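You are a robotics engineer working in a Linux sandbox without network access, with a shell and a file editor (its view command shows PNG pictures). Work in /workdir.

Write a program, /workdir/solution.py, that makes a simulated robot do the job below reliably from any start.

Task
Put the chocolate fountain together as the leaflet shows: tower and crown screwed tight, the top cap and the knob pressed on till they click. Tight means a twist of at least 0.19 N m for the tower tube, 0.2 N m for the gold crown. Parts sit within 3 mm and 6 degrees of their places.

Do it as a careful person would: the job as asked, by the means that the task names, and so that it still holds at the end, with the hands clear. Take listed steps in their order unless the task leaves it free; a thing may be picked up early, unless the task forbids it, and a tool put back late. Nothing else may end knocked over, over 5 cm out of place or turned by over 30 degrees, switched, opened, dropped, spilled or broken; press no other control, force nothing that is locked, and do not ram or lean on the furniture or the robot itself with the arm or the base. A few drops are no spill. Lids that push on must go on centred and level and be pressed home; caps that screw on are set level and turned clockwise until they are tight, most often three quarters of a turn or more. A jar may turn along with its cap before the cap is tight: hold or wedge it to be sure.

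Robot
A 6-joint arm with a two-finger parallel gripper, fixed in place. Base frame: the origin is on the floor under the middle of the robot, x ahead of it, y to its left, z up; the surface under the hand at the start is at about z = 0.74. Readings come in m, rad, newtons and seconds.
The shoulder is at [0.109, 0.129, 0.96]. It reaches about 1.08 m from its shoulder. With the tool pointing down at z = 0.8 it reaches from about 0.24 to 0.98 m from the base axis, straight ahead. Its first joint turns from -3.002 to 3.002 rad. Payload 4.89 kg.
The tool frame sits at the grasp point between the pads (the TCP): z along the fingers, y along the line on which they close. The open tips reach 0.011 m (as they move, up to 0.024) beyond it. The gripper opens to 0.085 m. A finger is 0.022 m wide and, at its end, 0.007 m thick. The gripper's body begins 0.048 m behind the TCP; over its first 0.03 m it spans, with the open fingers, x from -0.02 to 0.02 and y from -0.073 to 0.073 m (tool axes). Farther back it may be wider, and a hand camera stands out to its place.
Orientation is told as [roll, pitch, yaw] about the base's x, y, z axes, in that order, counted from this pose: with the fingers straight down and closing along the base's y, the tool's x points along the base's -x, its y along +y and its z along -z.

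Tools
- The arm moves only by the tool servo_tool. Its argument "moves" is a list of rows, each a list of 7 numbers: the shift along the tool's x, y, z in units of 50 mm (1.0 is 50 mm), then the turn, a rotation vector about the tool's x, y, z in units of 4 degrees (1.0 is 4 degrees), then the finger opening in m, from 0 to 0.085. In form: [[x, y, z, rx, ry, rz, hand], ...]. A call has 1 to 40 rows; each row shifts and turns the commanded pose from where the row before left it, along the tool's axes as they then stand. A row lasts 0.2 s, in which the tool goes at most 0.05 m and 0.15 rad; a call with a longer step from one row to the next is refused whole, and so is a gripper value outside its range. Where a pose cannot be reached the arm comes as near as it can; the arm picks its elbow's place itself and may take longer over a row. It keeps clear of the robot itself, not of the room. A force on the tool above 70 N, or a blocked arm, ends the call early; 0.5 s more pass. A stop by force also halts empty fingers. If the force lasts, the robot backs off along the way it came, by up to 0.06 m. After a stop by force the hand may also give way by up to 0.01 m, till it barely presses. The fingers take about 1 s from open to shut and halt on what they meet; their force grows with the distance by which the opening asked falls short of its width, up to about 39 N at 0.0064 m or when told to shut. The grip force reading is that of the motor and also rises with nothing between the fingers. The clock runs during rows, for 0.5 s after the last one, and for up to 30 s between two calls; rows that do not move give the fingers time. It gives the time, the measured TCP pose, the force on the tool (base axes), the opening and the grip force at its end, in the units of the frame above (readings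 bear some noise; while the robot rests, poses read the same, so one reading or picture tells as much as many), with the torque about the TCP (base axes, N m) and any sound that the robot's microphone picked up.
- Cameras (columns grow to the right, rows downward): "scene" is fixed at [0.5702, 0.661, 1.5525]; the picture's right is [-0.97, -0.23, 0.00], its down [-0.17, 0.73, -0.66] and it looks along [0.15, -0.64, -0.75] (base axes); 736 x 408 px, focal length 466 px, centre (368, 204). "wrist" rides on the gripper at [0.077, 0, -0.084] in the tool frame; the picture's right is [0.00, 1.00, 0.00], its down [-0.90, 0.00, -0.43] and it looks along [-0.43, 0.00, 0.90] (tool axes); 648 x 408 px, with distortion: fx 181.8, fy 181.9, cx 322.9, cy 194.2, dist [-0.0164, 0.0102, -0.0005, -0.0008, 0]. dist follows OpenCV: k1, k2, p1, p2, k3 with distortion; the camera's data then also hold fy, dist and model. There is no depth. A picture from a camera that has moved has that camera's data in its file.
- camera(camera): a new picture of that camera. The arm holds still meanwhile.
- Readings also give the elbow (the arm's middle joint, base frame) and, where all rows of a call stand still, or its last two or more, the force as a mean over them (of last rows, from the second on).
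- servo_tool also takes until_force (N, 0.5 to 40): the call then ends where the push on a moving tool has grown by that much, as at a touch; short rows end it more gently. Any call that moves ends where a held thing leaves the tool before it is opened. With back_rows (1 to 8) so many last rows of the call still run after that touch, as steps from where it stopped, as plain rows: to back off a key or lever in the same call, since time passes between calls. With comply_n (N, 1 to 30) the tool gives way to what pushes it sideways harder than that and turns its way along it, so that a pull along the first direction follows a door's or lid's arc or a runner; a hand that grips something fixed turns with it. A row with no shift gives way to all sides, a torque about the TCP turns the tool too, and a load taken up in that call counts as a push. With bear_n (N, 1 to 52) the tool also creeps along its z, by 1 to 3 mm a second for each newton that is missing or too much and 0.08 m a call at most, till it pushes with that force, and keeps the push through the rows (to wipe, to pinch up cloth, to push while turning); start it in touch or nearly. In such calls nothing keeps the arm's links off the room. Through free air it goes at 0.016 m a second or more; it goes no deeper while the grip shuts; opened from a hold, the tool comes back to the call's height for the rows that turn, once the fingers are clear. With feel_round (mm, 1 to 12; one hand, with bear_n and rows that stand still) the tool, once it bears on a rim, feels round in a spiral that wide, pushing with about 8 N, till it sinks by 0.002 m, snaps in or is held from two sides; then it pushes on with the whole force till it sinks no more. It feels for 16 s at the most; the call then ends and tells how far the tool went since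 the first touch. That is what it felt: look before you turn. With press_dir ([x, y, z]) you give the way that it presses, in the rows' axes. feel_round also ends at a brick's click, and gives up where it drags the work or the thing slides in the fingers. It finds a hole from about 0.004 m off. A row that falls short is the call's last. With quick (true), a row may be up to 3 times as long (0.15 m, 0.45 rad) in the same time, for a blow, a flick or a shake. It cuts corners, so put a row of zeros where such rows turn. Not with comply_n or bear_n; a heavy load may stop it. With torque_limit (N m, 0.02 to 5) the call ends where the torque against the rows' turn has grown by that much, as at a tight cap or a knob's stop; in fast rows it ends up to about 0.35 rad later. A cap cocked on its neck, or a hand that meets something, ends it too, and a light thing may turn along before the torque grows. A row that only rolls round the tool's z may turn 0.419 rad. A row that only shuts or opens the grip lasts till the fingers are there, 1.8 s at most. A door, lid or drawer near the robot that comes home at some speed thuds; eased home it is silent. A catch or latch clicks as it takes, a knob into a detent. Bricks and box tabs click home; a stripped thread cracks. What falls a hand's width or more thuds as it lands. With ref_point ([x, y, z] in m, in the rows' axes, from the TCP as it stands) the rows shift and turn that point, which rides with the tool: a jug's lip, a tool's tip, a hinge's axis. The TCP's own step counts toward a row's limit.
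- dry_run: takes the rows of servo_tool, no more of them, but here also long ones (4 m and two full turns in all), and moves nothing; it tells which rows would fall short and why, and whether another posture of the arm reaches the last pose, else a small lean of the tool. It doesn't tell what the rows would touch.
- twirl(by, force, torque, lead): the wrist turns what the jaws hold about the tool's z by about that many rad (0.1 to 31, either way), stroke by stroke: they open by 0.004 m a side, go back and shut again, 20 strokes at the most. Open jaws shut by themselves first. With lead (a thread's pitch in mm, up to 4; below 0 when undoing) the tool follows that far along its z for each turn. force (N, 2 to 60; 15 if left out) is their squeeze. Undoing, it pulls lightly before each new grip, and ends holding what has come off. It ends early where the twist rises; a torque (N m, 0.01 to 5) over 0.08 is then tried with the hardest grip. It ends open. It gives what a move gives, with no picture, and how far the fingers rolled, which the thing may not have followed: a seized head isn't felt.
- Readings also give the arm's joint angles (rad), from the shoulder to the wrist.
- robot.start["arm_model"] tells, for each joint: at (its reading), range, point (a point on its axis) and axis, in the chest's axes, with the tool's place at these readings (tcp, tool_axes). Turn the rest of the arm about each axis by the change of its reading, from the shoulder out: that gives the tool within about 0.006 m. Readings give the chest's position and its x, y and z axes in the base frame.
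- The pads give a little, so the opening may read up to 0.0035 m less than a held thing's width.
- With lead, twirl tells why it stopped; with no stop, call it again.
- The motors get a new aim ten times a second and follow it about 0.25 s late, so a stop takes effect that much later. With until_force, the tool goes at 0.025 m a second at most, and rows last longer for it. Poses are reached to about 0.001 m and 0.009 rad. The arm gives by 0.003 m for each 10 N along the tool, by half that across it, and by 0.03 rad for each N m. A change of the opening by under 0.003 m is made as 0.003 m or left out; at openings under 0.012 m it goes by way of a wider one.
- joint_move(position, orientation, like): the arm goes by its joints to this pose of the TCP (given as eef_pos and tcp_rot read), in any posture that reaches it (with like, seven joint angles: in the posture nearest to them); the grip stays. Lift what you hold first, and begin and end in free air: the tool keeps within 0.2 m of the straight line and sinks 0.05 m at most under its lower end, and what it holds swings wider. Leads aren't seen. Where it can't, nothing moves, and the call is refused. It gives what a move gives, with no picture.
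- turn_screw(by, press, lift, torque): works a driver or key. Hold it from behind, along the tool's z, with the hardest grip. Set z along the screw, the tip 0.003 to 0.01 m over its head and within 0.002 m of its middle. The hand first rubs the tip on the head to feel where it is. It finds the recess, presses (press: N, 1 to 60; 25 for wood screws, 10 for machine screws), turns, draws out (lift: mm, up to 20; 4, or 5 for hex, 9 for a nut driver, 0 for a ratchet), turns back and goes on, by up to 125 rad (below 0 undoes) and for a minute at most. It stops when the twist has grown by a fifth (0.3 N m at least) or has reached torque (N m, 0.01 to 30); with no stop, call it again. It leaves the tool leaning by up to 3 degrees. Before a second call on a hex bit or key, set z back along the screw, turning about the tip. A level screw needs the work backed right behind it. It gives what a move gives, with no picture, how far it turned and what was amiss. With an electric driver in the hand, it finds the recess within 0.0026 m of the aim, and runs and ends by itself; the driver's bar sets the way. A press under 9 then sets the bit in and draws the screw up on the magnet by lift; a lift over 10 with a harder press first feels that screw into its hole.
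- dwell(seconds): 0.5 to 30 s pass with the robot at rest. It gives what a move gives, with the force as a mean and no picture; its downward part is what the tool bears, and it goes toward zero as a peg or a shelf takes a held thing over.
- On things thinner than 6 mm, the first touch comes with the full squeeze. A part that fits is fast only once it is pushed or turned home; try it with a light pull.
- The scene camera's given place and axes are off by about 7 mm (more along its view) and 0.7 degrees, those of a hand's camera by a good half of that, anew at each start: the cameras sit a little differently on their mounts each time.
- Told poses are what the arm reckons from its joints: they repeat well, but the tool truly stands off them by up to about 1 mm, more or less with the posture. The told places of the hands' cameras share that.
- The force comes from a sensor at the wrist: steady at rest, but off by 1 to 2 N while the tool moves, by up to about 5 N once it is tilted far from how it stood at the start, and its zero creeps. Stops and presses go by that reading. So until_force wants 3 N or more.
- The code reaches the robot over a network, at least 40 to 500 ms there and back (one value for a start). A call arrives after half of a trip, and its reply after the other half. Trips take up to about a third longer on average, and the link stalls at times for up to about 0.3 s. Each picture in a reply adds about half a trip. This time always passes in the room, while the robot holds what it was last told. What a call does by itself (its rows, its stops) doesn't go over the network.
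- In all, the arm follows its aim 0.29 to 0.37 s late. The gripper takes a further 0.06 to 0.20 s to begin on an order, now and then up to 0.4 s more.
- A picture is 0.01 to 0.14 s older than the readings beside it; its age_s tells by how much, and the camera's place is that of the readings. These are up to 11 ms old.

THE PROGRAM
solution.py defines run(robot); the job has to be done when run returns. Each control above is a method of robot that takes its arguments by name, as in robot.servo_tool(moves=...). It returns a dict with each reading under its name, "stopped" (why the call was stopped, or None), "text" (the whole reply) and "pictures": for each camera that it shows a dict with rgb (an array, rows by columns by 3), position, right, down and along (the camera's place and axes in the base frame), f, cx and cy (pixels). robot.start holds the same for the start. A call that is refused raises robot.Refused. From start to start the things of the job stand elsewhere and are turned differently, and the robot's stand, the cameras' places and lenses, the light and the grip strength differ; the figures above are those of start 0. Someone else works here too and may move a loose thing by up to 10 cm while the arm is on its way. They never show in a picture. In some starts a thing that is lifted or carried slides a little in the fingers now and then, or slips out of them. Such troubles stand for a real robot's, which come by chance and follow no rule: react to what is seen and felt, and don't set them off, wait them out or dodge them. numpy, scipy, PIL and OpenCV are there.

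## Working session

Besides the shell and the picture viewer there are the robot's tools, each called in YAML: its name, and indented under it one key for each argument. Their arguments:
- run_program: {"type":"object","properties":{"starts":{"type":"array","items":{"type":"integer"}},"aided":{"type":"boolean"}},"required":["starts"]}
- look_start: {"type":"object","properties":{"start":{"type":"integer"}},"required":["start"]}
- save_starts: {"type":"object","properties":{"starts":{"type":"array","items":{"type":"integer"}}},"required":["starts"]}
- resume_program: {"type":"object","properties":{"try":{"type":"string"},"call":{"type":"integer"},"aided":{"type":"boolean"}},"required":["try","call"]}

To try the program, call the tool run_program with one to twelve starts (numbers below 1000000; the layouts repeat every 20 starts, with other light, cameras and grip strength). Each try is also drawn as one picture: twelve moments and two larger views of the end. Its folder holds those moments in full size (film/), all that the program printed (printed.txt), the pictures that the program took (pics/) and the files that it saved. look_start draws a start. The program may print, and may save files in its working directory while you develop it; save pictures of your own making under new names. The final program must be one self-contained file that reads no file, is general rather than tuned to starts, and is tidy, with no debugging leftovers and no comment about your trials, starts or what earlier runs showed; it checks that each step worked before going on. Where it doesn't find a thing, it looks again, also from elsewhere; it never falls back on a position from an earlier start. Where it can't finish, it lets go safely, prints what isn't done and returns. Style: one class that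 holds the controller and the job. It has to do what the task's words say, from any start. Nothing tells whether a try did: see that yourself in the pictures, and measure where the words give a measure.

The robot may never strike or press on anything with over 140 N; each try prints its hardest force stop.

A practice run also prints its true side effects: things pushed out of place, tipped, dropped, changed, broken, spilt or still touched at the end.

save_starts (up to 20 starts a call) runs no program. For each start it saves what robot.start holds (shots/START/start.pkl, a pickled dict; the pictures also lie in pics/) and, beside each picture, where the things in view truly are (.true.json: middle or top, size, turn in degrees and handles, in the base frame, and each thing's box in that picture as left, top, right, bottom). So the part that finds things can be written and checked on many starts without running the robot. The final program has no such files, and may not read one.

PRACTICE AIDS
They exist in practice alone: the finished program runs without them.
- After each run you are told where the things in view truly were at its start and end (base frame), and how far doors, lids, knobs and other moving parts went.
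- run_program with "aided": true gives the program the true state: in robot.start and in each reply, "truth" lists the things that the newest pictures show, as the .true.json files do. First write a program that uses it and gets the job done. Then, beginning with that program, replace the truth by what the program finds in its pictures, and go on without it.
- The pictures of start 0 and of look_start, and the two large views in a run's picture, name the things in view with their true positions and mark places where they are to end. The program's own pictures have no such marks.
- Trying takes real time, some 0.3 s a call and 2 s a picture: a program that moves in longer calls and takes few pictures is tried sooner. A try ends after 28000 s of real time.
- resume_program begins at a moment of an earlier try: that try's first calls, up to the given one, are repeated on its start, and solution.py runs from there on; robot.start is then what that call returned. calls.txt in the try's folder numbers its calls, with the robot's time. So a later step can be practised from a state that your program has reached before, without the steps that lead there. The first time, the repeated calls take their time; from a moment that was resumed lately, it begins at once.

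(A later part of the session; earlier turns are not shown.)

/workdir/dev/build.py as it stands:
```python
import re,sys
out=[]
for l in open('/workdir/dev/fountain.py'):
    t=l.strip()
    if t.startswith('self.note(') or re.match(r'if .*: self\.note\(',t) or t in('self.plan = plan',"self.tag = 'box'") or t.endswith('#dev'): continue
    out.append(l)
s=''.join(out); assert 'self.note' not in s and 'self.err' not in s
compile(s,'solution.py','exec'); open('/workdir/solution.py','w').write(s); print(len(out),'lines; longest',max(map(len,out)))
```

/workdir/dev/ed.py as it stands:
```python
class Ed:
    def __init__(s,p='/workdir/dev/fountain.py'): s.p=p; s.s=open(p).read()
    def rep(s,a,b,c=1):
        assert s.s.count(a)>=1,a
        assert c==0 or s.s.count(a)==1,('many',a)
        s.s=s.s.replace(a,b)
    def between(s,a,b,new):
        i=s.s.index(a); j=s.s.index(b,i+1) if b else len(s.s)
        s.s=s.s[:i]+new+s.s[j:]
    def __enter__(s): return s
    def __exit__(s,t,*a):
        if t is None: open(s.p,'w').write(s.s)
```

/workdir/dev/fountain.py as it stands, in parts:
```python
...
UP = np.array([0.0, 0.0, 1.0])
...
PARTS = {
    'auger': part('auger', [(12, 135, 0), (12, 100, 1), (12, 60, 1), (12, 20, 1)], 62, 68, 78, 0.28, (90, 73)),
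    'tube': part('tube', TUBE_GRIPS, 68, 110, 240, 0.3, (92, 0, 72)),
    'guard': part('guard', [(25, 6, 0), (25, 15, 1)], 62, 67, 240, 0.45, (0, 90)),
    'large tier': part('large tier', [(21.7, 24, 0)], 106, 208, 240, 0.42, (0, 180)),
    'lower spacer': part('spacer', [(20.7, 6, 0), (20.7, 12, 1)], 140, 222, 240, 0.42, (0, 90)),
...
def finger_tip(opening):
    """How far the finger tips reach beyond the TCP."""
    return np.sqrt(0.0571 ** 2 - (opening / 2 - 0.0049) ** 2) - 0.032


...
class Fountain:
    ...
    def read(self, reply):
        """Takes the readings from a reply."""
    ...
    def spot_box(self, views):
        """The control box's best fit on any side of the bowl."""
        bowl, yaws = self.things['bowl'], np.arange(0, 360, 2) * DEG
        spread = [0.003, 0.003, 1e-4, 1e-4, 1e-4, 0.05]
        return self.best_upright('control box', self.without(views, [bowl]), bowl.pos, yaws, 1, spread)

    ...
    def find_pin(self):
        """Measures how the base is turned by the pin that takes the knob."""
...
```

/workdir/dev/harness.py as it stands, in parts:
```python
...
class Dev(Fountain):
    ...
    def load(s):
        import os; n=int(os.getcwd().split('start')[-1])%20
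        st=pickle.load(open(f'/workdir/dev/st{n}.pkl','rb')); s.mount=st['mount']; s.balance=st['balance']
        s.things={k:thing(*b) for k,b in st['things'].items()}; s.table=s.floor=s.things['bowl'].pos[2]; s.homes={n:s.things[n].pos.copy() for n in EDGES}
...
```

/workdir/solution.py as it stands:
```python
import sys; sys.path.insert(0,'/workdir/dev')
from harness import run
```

```bash
cd /workdir; cp dev/fountain.py dev/fountain_v7.py; python3 dev/scan.py 053 | grep -v "knobway\|inspect S0.[5-9]. trust 1.[2-9]\|inspect S0.[5-9]. trust 2\|screwed True" | cut -c1-190
```

```text
== 053_start236
== 053_start237
 102 kept 0.40 err [ 0.7 -0.1 -1.7] tilt 0.1/0 slid 0.40 x0.00 err [ 0.7 -0.1 -1.7] tilt 0.1/0 auger
 142 kept 0.13 err [ 0.5 -0.3  5.5] tilt 0.3/8 slid 0.48 x0.91 err [ 0.9 -0.1  2.6] tilt 8.2/8 tube
 155 tube short 5.8 poke [0. 0.]
 156 tube short 5.8 poke [0. 0.]
 502 > carry crown p[0.3851, -0.6574, 1.0436] F[-0.4, 0.3, 0.6] w0.0125 ['heard: thud', 'stopped in row 11: the held thing left the tool; the commanded pose is now the me
 502 SLIPPED crown at [ -0. -96. 285.]
 538 picked lean -98 w 0.0449 fall 0 c7.6 slack 0 crown
== 053_start238
  86 kept 0.49 err [ 0.7  0.2 -2. ] tilt 0.6/0 slid 0.49 x0.00 err [ 0.7  0.2 -2. ] tilt 0.6/0 auger
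 124 kept 0.48 err [ 0.1 -0.2  0.1] tilt 0.7/0 slid 0.62 x1.00 err [ 0.3 -0.7  0.6] tilt 0.4/0 tube
 274 > carry large tier p[0.5792, -0.4467, 0.8679] F[-0.4, 0.7, 0.6] w0.0096 ['stopped in row 5: the held thing left the tool; the commanded pose is now the measured one'
 274 SLIPPED large tier at [ 42. 191.  96.]
 590 kept 0.50 err [ 0.2  0.  -2.1] tilt 0.6/1 slid 0.50 x0.00 err [ 0.2  0.  -2.1] tilt 0.6/1 cap
 631 knob short 4.6 poke [0. 0.]
== 053_start239
 258 kept 0.54 err [ 0.3  0.7 -1.7] tilt 0.4/1 slid 0.54 x0.00 err [ 0.3  0.7 -1.7] tilt 0.4/1 guard
== 053_start240
== 053_start241
 596 knob short -2.2 poke [0. 0.]
== 053_start242
 129 NOT PICKED lean -90 w 0.0604 fall 57 c10.6 slack 0
 152 picked lean -98 w 0.0332 fall 43 c10.9 slack 0 tube
 158 kept 0.59 err [ 1.   0.3 -0.7] tilt 0.8/1 slid 0.69 x0.99 err [-0.3  0.1 -0.5] tilt 1.0/1 tube
 497 > pick small tier p[0.6845, 0.0647, 0.8194] F[-0.4, -0.1, -1.3] w0.012 ['stopped in row 2: the held thing left the tool; the commanded pose is now the measured one']
 497 SLIPPED small tier at [-76. 324.  49.]
 523 > carry small tier p[0.7363, -0.1002, 0.8716] F[0.2, -0.7, -0.3] w0.0116 ['stopped in row 7: the held thing left the tool; the commanded pose is now the measured one
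 523 SLIPPED small tier at [-34. 156. 102.]
 770 kept 0.55 err [0.1 0.6 1.9] tilt 0.5/1 slid 0.55 x0.00 err [0.1 0.6 1.9] tilt 0.5/1 knob
 776 knob short 7.5 poke [0. 0.]
 780 knob short 2.2 poke [1.6 0. ]
== 053_start243
 679 knob short 5.8 poke [0. 0.]
== 053_start244
== 053_start245
 300 large tier short 82.2 poke [0. 0.]
 375 kept 0.72 err [-1.   0.4  1.9] tilt 0.9/1 slid 0.72 x0.00 err [-1.   0.4  1.9] tilt 0.9/1 middle tier
 418 upper spacer short 34.0 poke [0. 0.]
== 053_start251
 272 picked lean -15 w 0.0508 fall 0 c0.9 PARKS slack 0 guard
 272 PARK guard
 328 guard short 10.5 poke [0. 0.]
 332 guard short 10.8 poke [1.6 0. ]
 336 guard short 11.4 poke [0.8 1.4]
 340 guard short -0.7 poke [-0.8  1.4]
 371 > pick large tier p[0.6929, -0.6116, 0.8364] F[0.4, 0.8, -0.8] w0.0139 ['stopped in row 4: the held thing left the tool; the commanded pose is now the measured one']
 371 SLIPPED large tier at [157. 348.  64.]
 559 FOLLOW LEAFLET 0.61 [-3.4 -1.   4.4]
 597 TOW leaflet by [0.029 0.323 0.   ] of [ 0.028  0.323 -0.   ] w 0.0028 F [ 0.3 -0.2  0.4]
 606 FOLLOW LEAFLET 0.42 [-9.3 20.3 -3.1]
 617 TOW leaflet by [ 0.008 -0.019  0.001] of [ 0.009 -0.02   0.   ] w 0.0031 F [-1.   2.5  5. ]
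 626 FOLLOW LEAFLET 0.53 [ -4.5 -32.6  -1.8]
 638 TOW leaflet by [0.004 0.03  0.001] of [0.005 0.031 0.   ] w 0.0031 F [ 0.  -3.1  4.4]
 657 picked lean -52 w 0.0431 fall 0 c2.1 slack 0.004 small tier
 833 pin 0.42 [ 0.   0.3 -1.4]
 880 FOLLOW LEAFLET 0.46 [ 3.1 20.3  4.2]
 922 TOW leaflet by [-0.02  -0.461  0.   ] of [-0.019 -0.461  0.   ] w 0.0031 F [ 0.2  1.6 -0.2]
 930 FOLLOW LEAFLET 0.46 [ 2.3 -1.2 -0.6]
 944 FOLLOW BASE 0.56 [0.  0.  0.1]
 962 TOW bowl by [-0.075  0.027  0.001] of [-0.076  0.025  0.   ] w 0.0047 F [17.1 -8.1  2.2]
 965 > pick knob p[0.7395, -0.1454, 0.8338] F[0.6, 0.4, 0.7] w0.022 ['mean force: [2.35, 0.51, 0.51]', "out of reach, approached as far as the arm can: row 1 (row 1: the 
 981 FOLLOW BASE 0.61 [18.8  5.7  0. ]
 996 TOW bowl by [-0.016 -0.005 -0.001] of [-0.02  -0.008  0.   ] w 0.0040 F [14.   4.9 -2.2]
 999 > pick knob p[0.8193, -0.1496, 0.8318] F[0.3, 0.2, -0.6] w0.022 ['mean force: [-0.2, 0.42, -0.32]', "out of reach, approached as far as the arm can: row 1 (row 1: th
1018 FOLLOW BASE 0.60 [-1.4  2.7  0. ]
1057 knob short 7.5 poke [0. 0.]
1060 knob short 7.6 poke [1.6 0. ]
1064 knob short 7.6 poke [0.8 1.4]
1068 knob short 7.6 poke [-0.8  1.4]
1072 knob short 7.4 poke [-1.6  0. ]
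1076 knob short 7.6 poke [-0.8 -1.4]
1080 knob short 7.4 poke [ 0.8 -1.4]
1084 knob short 7.1 poke [3.4 0. ]
1088 knob short 7.3 poke [2.9 1.7]
1092 knob short 7.2 poke [1.7 2.9]
1096 knob short 7.1 poke [0.  3.4]
1100 knob short 7.3 poke [-1.7  2.9]
1104 knob short 6.9 poke [-2.9  1.7]
1108 knob short 7.0 poke [-3.4  0. ]
1112 knob short 6.9 poke [-2.9 -1.7]
1115 knob short 6.9 poke [-1.7 -2.9]
1120 knob short 4.9 poke [-0.  -3.4]
1121 knob short -0.6 poke [-0.  -3.4]
1131 confirm 0.36 at 3, high 0.45 at 6 knob
1146 FOLLOW BASE 0.61 [-0.   0.1  0. ]
1163 TOW bowl by [ 0.074 -0.031 -0.002] of [ 0.073 -0.03   0.   ] w 0.0040 F [-10.7   6.4  -4.9]
1182 FOLLOW BASE 0.58 [-6.2 -1.3  0.1]
1188 FOLLOW LEAFLET 0.50 [ 2.6 -3.4 -3. ]
1206 TOW leaflet by [-0.011  0.119 -0.   ] of [-0.011  0.119  0.   ] w 0.0028 F [ 0.1 -1.4  0.6]
1214 FOLLOW LEAFLET 0.42 [  2.1 -13.2  -0.3]
1223 TOW leaflet by [-0.002  0.013  0.001] of [-0.002  0.013  0.   ] w 0.0028 F [ 0.3 -0.6 -0.4]
1231 FOLLOW LEAFLET 0.40 [-5.4  5.1 -1.1]
== 053_start271
  83 > pick auger p[0.7508, -0.4269, 0.9573] F[0.1, 0.2, -0.6] w0.0 ['stopped in row 4: the held thing left the tool; the commanded pose is now the measured one']
  83 SLIPPED auger at [100. 170. 146.]
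 256 picked lean -15 w 0.0508 fall 0 c0.9 PARKS slack 0 guard
 256 PARK guard
 477 FOLLOW LEAFLET 0.46 [ -8.4 -10.   -2.5]
 505 TOW leaflet by [ 0.029 -0.311  0.   ] of [ 0.029 -0.309  0.   ] w 0.0032 F [ 0.5  4.  11.4]
 512 FOLLOW LEAFLET 0.42 [ 8.6 -1.8 -0.6]
 740 FOLLOW BASE 0.58 [ 0.1 -0.  -0. ]
 759 TOW bowl by [-0.076  0.025 -0.001] of [-0.076  0.025  0.   ] w 0.0063 F [14.2 -4.6 -0.4]
 777 FOLLOW BASE 0.62 [1.2 1.5 0. ]
 802 knob short 7.4 poke [0. 0.]
 805 knob short 7.3 poke [1.6 0. ]
 808 knob short 4.0 poke [0.8 1.4]
 809 knob short -0.3 poke [0.8 1.4]
 827 FOLLOW BASE 0.61 [ 0.2 -0.1  0. ]
 842 TOW bowl by [ 0.079 -0.025 -0.002] of [ 0.075 -0.026  0.   ] w 0.0040 F [-6.5  2.2 -8.8]
 859 FOLLOW BASE 0.59 [ 0.3  6.6 -0. ]
 864 FOLLOW LEAFLET 0.42 [  9.9 -15.3  -2.2]
 895 TOW leaflet by [-0.031  0.336  0.   ] of [-0.031  0.336  0.   ] w 0.0027 F [ 0.6 -0.8  1.2]
 901 FOLLOW LEAFLET 0.51 [-6.1 17.8  2.8]
 909 TOW leaflet by [ 0.007 -0.017  0.   ] of [ 0.007 -0.017  0.   ] w 0.0027 F [-0.1  0.   0.9]
 915 FOLLOW LEAFLET 0.45 [-7.8 -7.5  2.3]
```

```bash
cd /workdir; sed -n '/def fit_leaflet/,/def peer/p' dev/fountain.py; grep "out of reach" runs/053_start251/log.txt; python3 - <<'E'
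import pickle,glob,numpy as np
for f in sorted(glob.glob('/workdir/runs/053_start251/v*.pkl')):
    D=pickle.load(open(f,'rb'))
    if 820<D['time']<1140:
        R=D['things']['control box'][2]; t=[t for t in D['truth'] or [] if t['name']=='fountain base']
        print(f[-8:],D['time'],D['tag'],D['things']['bowl'][1].round(3),'yaw %.1f'%np.degrees(np.arctan2(R[1,0],R[0,0])),t and (t[0]['centre'],t[0]['yaw']),np.degrees(D['joints']).round())
E
```

```text
    def fit_leaflet(self, views):
        """The leaflet's best fit near where it is thought to be."""
        leaflet = self.things['leaflet']
        places = self.grid(leaflet.pos, (0.056, 0.056), 0.008)[:, None]
        yaws = heading(leaflet.rot) + np.arange(-8, 9, 2) * DEG
        return self.best_upright('leaflet', views, places, yaws, 2, [0.03, 0.03, 0.002, 0.005, 0.005, 0.1], 2)

    def spot_box(self, views):
        """The control box's best fit on any side of the bowl."""
        bowl, yaws = self.things['bowl'], np.arange(0, 360, 2) * DEG
        spread = [0.003, 0.003, 1e-4, 1e-4, 1e-4, 0.05]
        return self.best_upright('control box', self.without(views, [bowl]), bowl.pos, yaws, 1, spread)

    def viewpoints(self, target, span, earlier, liked, slant):
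        """Postures in which the hand camera sees a point, the best first, and the lines from the point to it."""
        leans = about('y', np.array([0, 15, 30, 45, 60, -20]) * DEG)
        rot = about('z', np.arange(0, 360, 15) * DEG)[:, None] @ DOWNWARD @ leans
        rot = np.vstack([rot.reshape(-1, 3, 3), self.rot[None]] + ([] if liked is None else [liked[None]]))
        rays = np.array([(-np.tan(e * DEG), np.tan(s * DEG), 1) for e in (12, 24) for s in (0, -22, 22)])
        rays = np.vstack([unit(rays) * size for size in (1, 1.2, 1.5)])
        rot, rays = np.repeat(rot, len(rays), 0), np.tile(rays, (len(rot), 1))
        back = -np.einsum('nij,nj->ni', rot, rays) * span
        q = self.inverse(target + back - rot @ LENS, rot)
        cost = np.square(np.maximum(np.abs(angle_between(back, UP) - slant) - (0.1 if slant else 0.3), 0) / 0.35)
        cost += 4 * (np.linalg.norm(rays, axis=1) - 1) + 0.5 * np.abs(rays[:, 1])
        cost += np.abs(q - self.joints) @ [0.5, 0.5, 0.5, 0.5, 0.5, 0.4]
        if liked is not None:
            cost += 6 * Rotation.from_matrix(liked.T @ rot).magnitude()
        for seen in earlier:
            cost += np.square(np.maximum(0.7 - angle_between(back, self.eye(seen)[0] - target), 0) / 0.25)
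        order = np.flatnonzero(self.allowed(q))
        order = order[np.argsort(cost[order])]
        return q[order], back[order]

    def peer(self, target, span, earlier=(), liked=None, skip=(), slant=0.0):
 965 > pick knob p[0.7395, -0.1454, 0.8338] F[0.6, 0.4, 0.7] w0.022 ['mean force: [2.35, 0.51, 0.51]', "out of reach, approached as far as the arm can: row 1 (row 1: the arm can't take that pose from this posture; "]
 999 > pick knob p[0.8193, -0.1496, 0.8318] F[0.3, 0.2, -0.6] w0.022 ['mean force: [-0.2, 0.42, -0.32]', "out of reach, approached as far as the arm can: row 1 (row 1: the arm can't take that pose from this posture; "]
v078.pkl 824.3 confirm cap [ 0.846 -0.254  0.74 ] yaw -178.4 ([0.876, -0.253, 0.789], 92.0) [-26.  42.  42.  92.  92.  17.]
v079.pkl 829.6 box [ 0.846 -0.254  0.74 ] yaw -178.4 ([0.876, -0.253, 0.789], 92.0) [-20.  63.  28.  91.  90. 145.]
v080.pkl 833.4 box [ 0.846 -0.254  0.74 ] yaw -178.4 ([0.876, -0.253, 0.789], 92.0) [-33.  68.  24. 102.  79. 133.]
v081.pkl 839.8 locate knob [ 0.846 -0.254  0.74 ] yaw -178.5 ([0.876, -0.253, 0.789], 92.0) [ -9.  56.  53. 100.  79.  50.]
v082.pkl 843.0 locate knob [ 0.846 -0.254  0.74 ] yaw -178.5 ([0.876, -0.253, 0.789], 92.0) [  0.  57.  54. 111.  90.  45.]
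v083.pkl 877.7 pick knob [ 0.846 -0.254  0.74 ] yaw -178.5 ([0.876, -0.253, 0.789], 92.0) [ 2.  3. 91. 94. 90. 47.]
v084.pkl 880.5 pick knob [ 0.846 -0.254  0.74 ] yaw -178.5 ([0.876, -0.253, 0.789], 92.0) [-20.   2.  91.  93.  90.  40.]
v085.pkl 927.1 pick knob [ 0.846 -0.254  0.74 ] yaw -178.5 ([0.876, -0.253, 0.789], 92.0) [-56.  -3. 102. 114.  65.  31.]
v086.pkl 929.8 pick knob [ 0.846 -0.254  0.74 ] yaw -178.5 ([0.876, -0.253, 0.789], 92.0) [-62.  13.  87. 111.  64.  24.]
v087.pkl 934.5 pick knob [ 0.846 -0.254  0.74 ] yaw -178.5 ([0.876, -0.253, 0.789], 92.0) [-27.  56.  30.  86.  90.  -9.]
v088.pkl 938.3 pick knob [ 0.846 -0.254  0.74 ] yaw -178.5 ([0.876, -0.253, 0.789], 92.0) [-29.  52.  38.  90.  90.  59.]
v089.pkl 944.1 pick knob [ 0.846 -0.254  0.74 ] yaw -178.5 ([0.876, -0.253, 0.789], 92.0) [-25.  52.  39.  91.  90. -77.]
v090.pkl 971.5 pick knob [ 0.772 -0.227  0.74 ] yaw -178.5 ([0.82, -0.22, 0.789], 94.0) [-28.  41.  58.  99.  90. -10.]
v091.pkl 975.4 pick knob [ 0.772 -0.227  0.74 ] yaw -178.5 ([0.82, -0.22, 0.789], 94.0) [-30.  38.  63. 101.  90.  57.]
v092.pkl 981.3 pick knob [ 0.772 -0.227  0.74 ] yaw -178.5 ([0.821, -0.218, 0.789], 94.0) [-26.  38.  63. 100.  90. -78.]
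v093.pkl 1007.1 pick knob [ 0.775 -0.227  0.74 ] yaw -175.8 ([0.802, -0.223, 0.789], 92.0) [-27.  41.  57.  98.  90. -10.]
v094.pkl 1011.2 pick knob [ 0.775 -0.227  0.74 ] yaw -175.8 ([0.802, -0.223, 0.789], 92.0) [-30.  38.  63. 101.  90.  58.]
v095.pkl 1017.6 pick knob [ 0.775 -0.227  0.74 ] yaw -175.8 ([0.802, -0.223, 0.789], 92.0) [-26.  38.  63. 101.  90. -78.]
v096.pkl 1033.1 pick knob [ 0.773 -0.224  0.74 ] yaw -175.8 ([0.802, -0.223, 0.789], 92.0) [  1.  50.  65. 114.  98. -74.]
v097.pkl 1051.5 carry knob [ 0.773 -0.224  0.74 ] yaw -175.8 ([0.802, -0.223, 0.789], 92.0) [-23.  70.  22.  85.  89.   9.]
v098.pkl 1130.7 confirm knob [ 0.773 -0.224  0.74 ] yaw -175.8 ([0.802, -0.223, 0.789], 92.0) [-16.  71.  18.  85. 109. 105.]
v099.pkl 1136.5 confirm knob [ 0.773 -0.224  0.74 ] yaw -175.8 ([0.802, -0.223, 0.789], 92.0) [-27.  41.  58.  98.  90. -10.]
```

```bash
cd /workdir; PYTHONPATH=dev python3 - <<'E'
from ed import Ed
with Ed() as e:
    e.rep("""                    self.things['control box'] = self.spot_box(views)
                return
""","""                    self.things['control box'] = self.spot_box(views)
                if PARTS.keys() - self.done == {'knob'}:
                    self.find_pin()
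                return
""")
E
grep -h "tube\|TUBE" runs/053_start242/log.txt runs/050_start222/log.txt | cut -c1-180 | grep -v SURVEY; sed -n 6,16p runs/053_start242/log.txt | cut -c1-200
```

```text
 116 TUBE v20 inspect S0.59 trust 1.95 err [0.9 0.2 0.9] tilt 94.6/95
 133 TUBE v23 inspect S0.54 trust 1.81 err [0.7 0.  0.4] tilt 94.7/95
 120 TUBE v20 inspect S0.53 trust 1.77 err [ 0.2 -1.4  0.2] tilt 94.8/95
 132 TUBE v23 inspect S0.34 trust 0.67 err [  -0.5 -115.8   -7.5] tilt 95.3/92
 157 TUBE v25 inspect S0.44 trust 1.45 err [-0.5 -1.3 -0.9] tilt 91.7/92
  96 kept 0.44 err [ 0.  -0.3  0.1] tilt 0.4/0 slid 0.44 x0.00 err [ 0.  -0.3  0.1] tilt 0.4/0
  96 bowl 0.74 n 154 moved [-0.1 -0.4  0.2]
 109 confirm 0.54 at 0, high 0.47 at 4
 116 TUBE v20 inspect S0.59 trust 1.95 err [0.9 0.2 0.9] tilt 94.6/95
 123 standoff 0.63 of 0.59
 129 NOT PICKED lean -90 w 0.0604 fall 57 c10.6 slack 0
 133 TUBE v23 inspect S0.54 trust 1.81 err [0.7 0.  0.4] tilt 94.7/95
 140 standoff 0.57 of 0.54
 152 picked lean -98 w 0.0332 fall 43 c10.9 slack 0
 158 kept 0.59 err [ 1.   0.3 -0.7] tilt 0.8/1 slid 0.69 x0.99 err [-0.3  0.1 -0.5] tilt 1.0/1
 158 bowl 0.00 n 0 moved [0. 0. 0.]
```

```bash
cd /workdir; PYTHONPATH=dev python3 - <<'E'
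from ed import Ed
with Ed() as e:
    e.rep('''        """The whole job."""
        try:''','''        """The whole job. Whatever stops it, the robot lets go, draws back and tells what is missing."""
        try:''')
    e.rep("except (Unfinished, self.robot.Refused) as reason:","except Exception as reason:")
E
python3 dev/build.py; python3 - <<'E'
import ast,re,collections
src=open('/workdir/solution.py').read(); T=ast.parse(src)
words=collections.Counter(re.findall(r'[A-Za-z_]\w*',src))
for n in ast.walk(T):
    if isinstance(n,(ast.FunctionDef,ast.ClassDef)) and words[n.name]<2: print('unused def',n.name)
for n in T.body:
    if isinstance(n,ast.Assign):
        for x in ast.walk(n.targets[0]):
            if isinstance(x,ast.Name) and words[x.id]<2: print('unused const',x.id)
for f in ast.walk(T):
    if isinstance(f,ast.FunctionDef):
        st={x.id for x in ast.walk(f) if isinstance(x,ast.Name) and isinstance(x.ctx,ast.Store)}|{a.arg for a in f.args.args}
        ld={x.id for x in ast.walk(f) if isinstance(x,ast.Name) and isinstance(x.ctx,ast.Load)}
        u=st-ld-{'_','self'}
        if u: print(f.name,u)
        if not ast.get_docstring(f): print('nodoc',f.name)
E
grep -n "#" solution.py | cut -c1-140; grep -n "open(\|import \|print(" solution.py
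```

```text
1864 lines; longest 120
unused def run
unused def __init__
nodoc unit
nodoc angle_between
nodoc middle
nodoc run
nodoc __init__
screw {'first'}
nodoc along
nodoc raised
nodoc pose
20:# The job
22:WORK_AREA = (0.26, 0.5)     # half sizes of the rectangle round the base that is searched first
23:RIM = 0.098                 # height of the bowl
24:KNOB_OFFSET = 0.128         # from the tower's axis to the knob's
25:PITCH = 0.003               # of both threads
26:LEAD = 0.021                # of the auger's flight
27:TIGHT = 0.27                # N m, safely above what is asked for either thread
28:STANDOFF = 0.05             # length of the straight way in and out at a grasp
29:HOVER = 0.014               # gap under a part that waits over its place
31:# The robot
33:NIP = 0.022                 # opening with which the fingers go round a thin edge
41:# How far a fit may shift and turn a thing, along and about x, y and z
45:# Cell size and margin of the tables of distances
49:# How many poses are worked on at once
225:# In the leaflet's order
244:# How much lower than its seat a part ends once it is screwed or pressed home
246:# The board that has a long part's peg, and the peg's place on it
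248:# Where the things that can be slid aside are pinched
250:ODD_TILTS = np.arange(0, 181, 22.5) * DEG    # for a part that leans on something
349:        self.mount = np.zeros(6)        # how far the hand camera is off its told place and axes
350:        self.balance = np.ones(3)       # gains that take out its colour cast
352:        self.floor = TABLE + 0.19       # the robot keeps above this until it knows what stands on the table
354:        self.homes = {}                 # where the base and the leaflet stood at first
356:        self.mishaps = []               # TCP poses at which the present part could not be taken
357:        self.regripped = set()          # parts that were set down again because they sat oddly in the hand
358:        self.slack = 0.0                # margin that is given up where nothing else works
359:        self.held = None                # the held part, in the tool frame
361:        self.bumps = 0                  # how often the robot has been stopped by something that it did not expect
364:    # ------------------------------------------------------------------ arm model
452:    # ------------------------------------------------------------------ motion
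589:    # ------------------------------------------------------------------ pictures
833:    # ------------------------------------------------------------------ finding the base and the leaflet
1053:    # ------------------------------------------------------------------ finding the parts
1283:    # ------------------------------------------------------------------ choosing a grasp
1473:    # ------------------------------------------------------------------ making room
1559:    # ------------------------------------------------------------------ taking and leaving
1667:    # ------------------------------------------------------------------ putting on
1696:            if 0.006 < touches[0] - short < 0.03:       # the part is sliding up between the fingers
7:from contextlib import suppress
8:from itertools import product
9:from types import SimpleNamespace as Record
11:import cv2
12:import numpy as np
13:from scipy.spatial.transform import Rotation, Slerp
1557:                print(f'The {name} is not back in its place.')
1653:        print(f'The {name} slipped out of the fingers.')
1858:            print(f'Stopped: {reason}. Not put on: {missing}.')
```

```bash
cd /workdir; PYTHONPATH=dev python3 - <<'E'
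from ed import Ed
with Ed() as e:
    e.rep("tells whether it sank along its thread and came tight.","tells whether it came tight.")
    e.rep("pos, first = body.pos + (low + finger_tip(2 * radius)) * UP, body.pos[2]","pos = body.pos + (low + finger_tip(2 * radius)) * UP\n        first = body.pos[2] #dev")
E
grep -n "twists\|screwed\|GUARD\|CAP v" runs/053_start240/log.txt | cut -c1-120; grep -h twists runs/05[013]*/log.txt | awk '{print $NF}' | tr -d ']' | sort | uniq -c | tr '\n' ';'; echo; python3 - <<'E'
import pickle,glob
for f in sorted(glob.glob('/workdir/runs/053_start240/v*.pkl')):
    D=pickle.load(open(f,'rb'))
    if D['tag'] in('confirm tube','confirm crown'):
        print(f[-8:],D['time'],D['tag'],[l for l in open('/workdir/runs/053_start240/calls.txt') if abs(float(l.split()[1])-D['time'])<0.35])
E
```

```text
14: 238 twists [0.07 0.1  0.13 0.15 0.18 0.19 0.23 0.24 0.3 ]
15: 241 screwed True by 5.7
17: 251 GUARD v25 inspect S0.80 trust 1.77 err [0.  0.1 0.9] tilt 0.3/0
58: 640 twists [0.16 0.19 0.22 0.25 0.3 ]
59: 643 screwed True by 6.0
61: 653 CAP v60 inspect S0.63 trust 1.67 err [-0.2 -0.5  0.3] tilt 0.8/0
     18 ;     28 0.28;     14 0.29;      1 0.31;      2 0.32;      1 0.33;      4 [0.28;      1 [0.29;      1 [0.3;      1 [0.32;      1 [0.33;
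v023.pkl 242.9 confirm tube ['101 242.9 s servo_tool\n']
v058.pkl 645.0 confirm crown ['289 645.0 s servo_tool\n']
```

```bash
cd /workdir && python3 dev/build.py && wc -l solution.py && python3 -c "import ast;ast.parse(open('solution.py').read())" && diff <(sed -n '1,$p' dev/fountain_v7.py) dev/fountain.py | head -80
```

```text
1864 lines; longest 120
1864 solution.py
977a978,979
>                 if PARTS.keys() - self.done == {'knob'}:
>                     self.find_pin()
1776c1778
<         """Turns a part clockwise from above; tells whether it sank along its thread and came tight."""
---
>         """Turns a part clockwise from above; tells whether it came tight."""
1778c1780,1781
<         pos, first = body.pos + (low + finger_tip(2 * radius)) * UP, body.pos[2]
---
>         pos = body.pos + (low + finger_tip(2 * radius)) * UP
>         first = body.pos[2] #dev
1864c1867
<         """The whole job."""
---
>         """The whole job. Whatever stops it, the robot lets go, draws back and tells what is missing."""
1869c1872
<         except (Unfinished, self.robot.Refused) as reason:
---
>         except Exception as reason:
```

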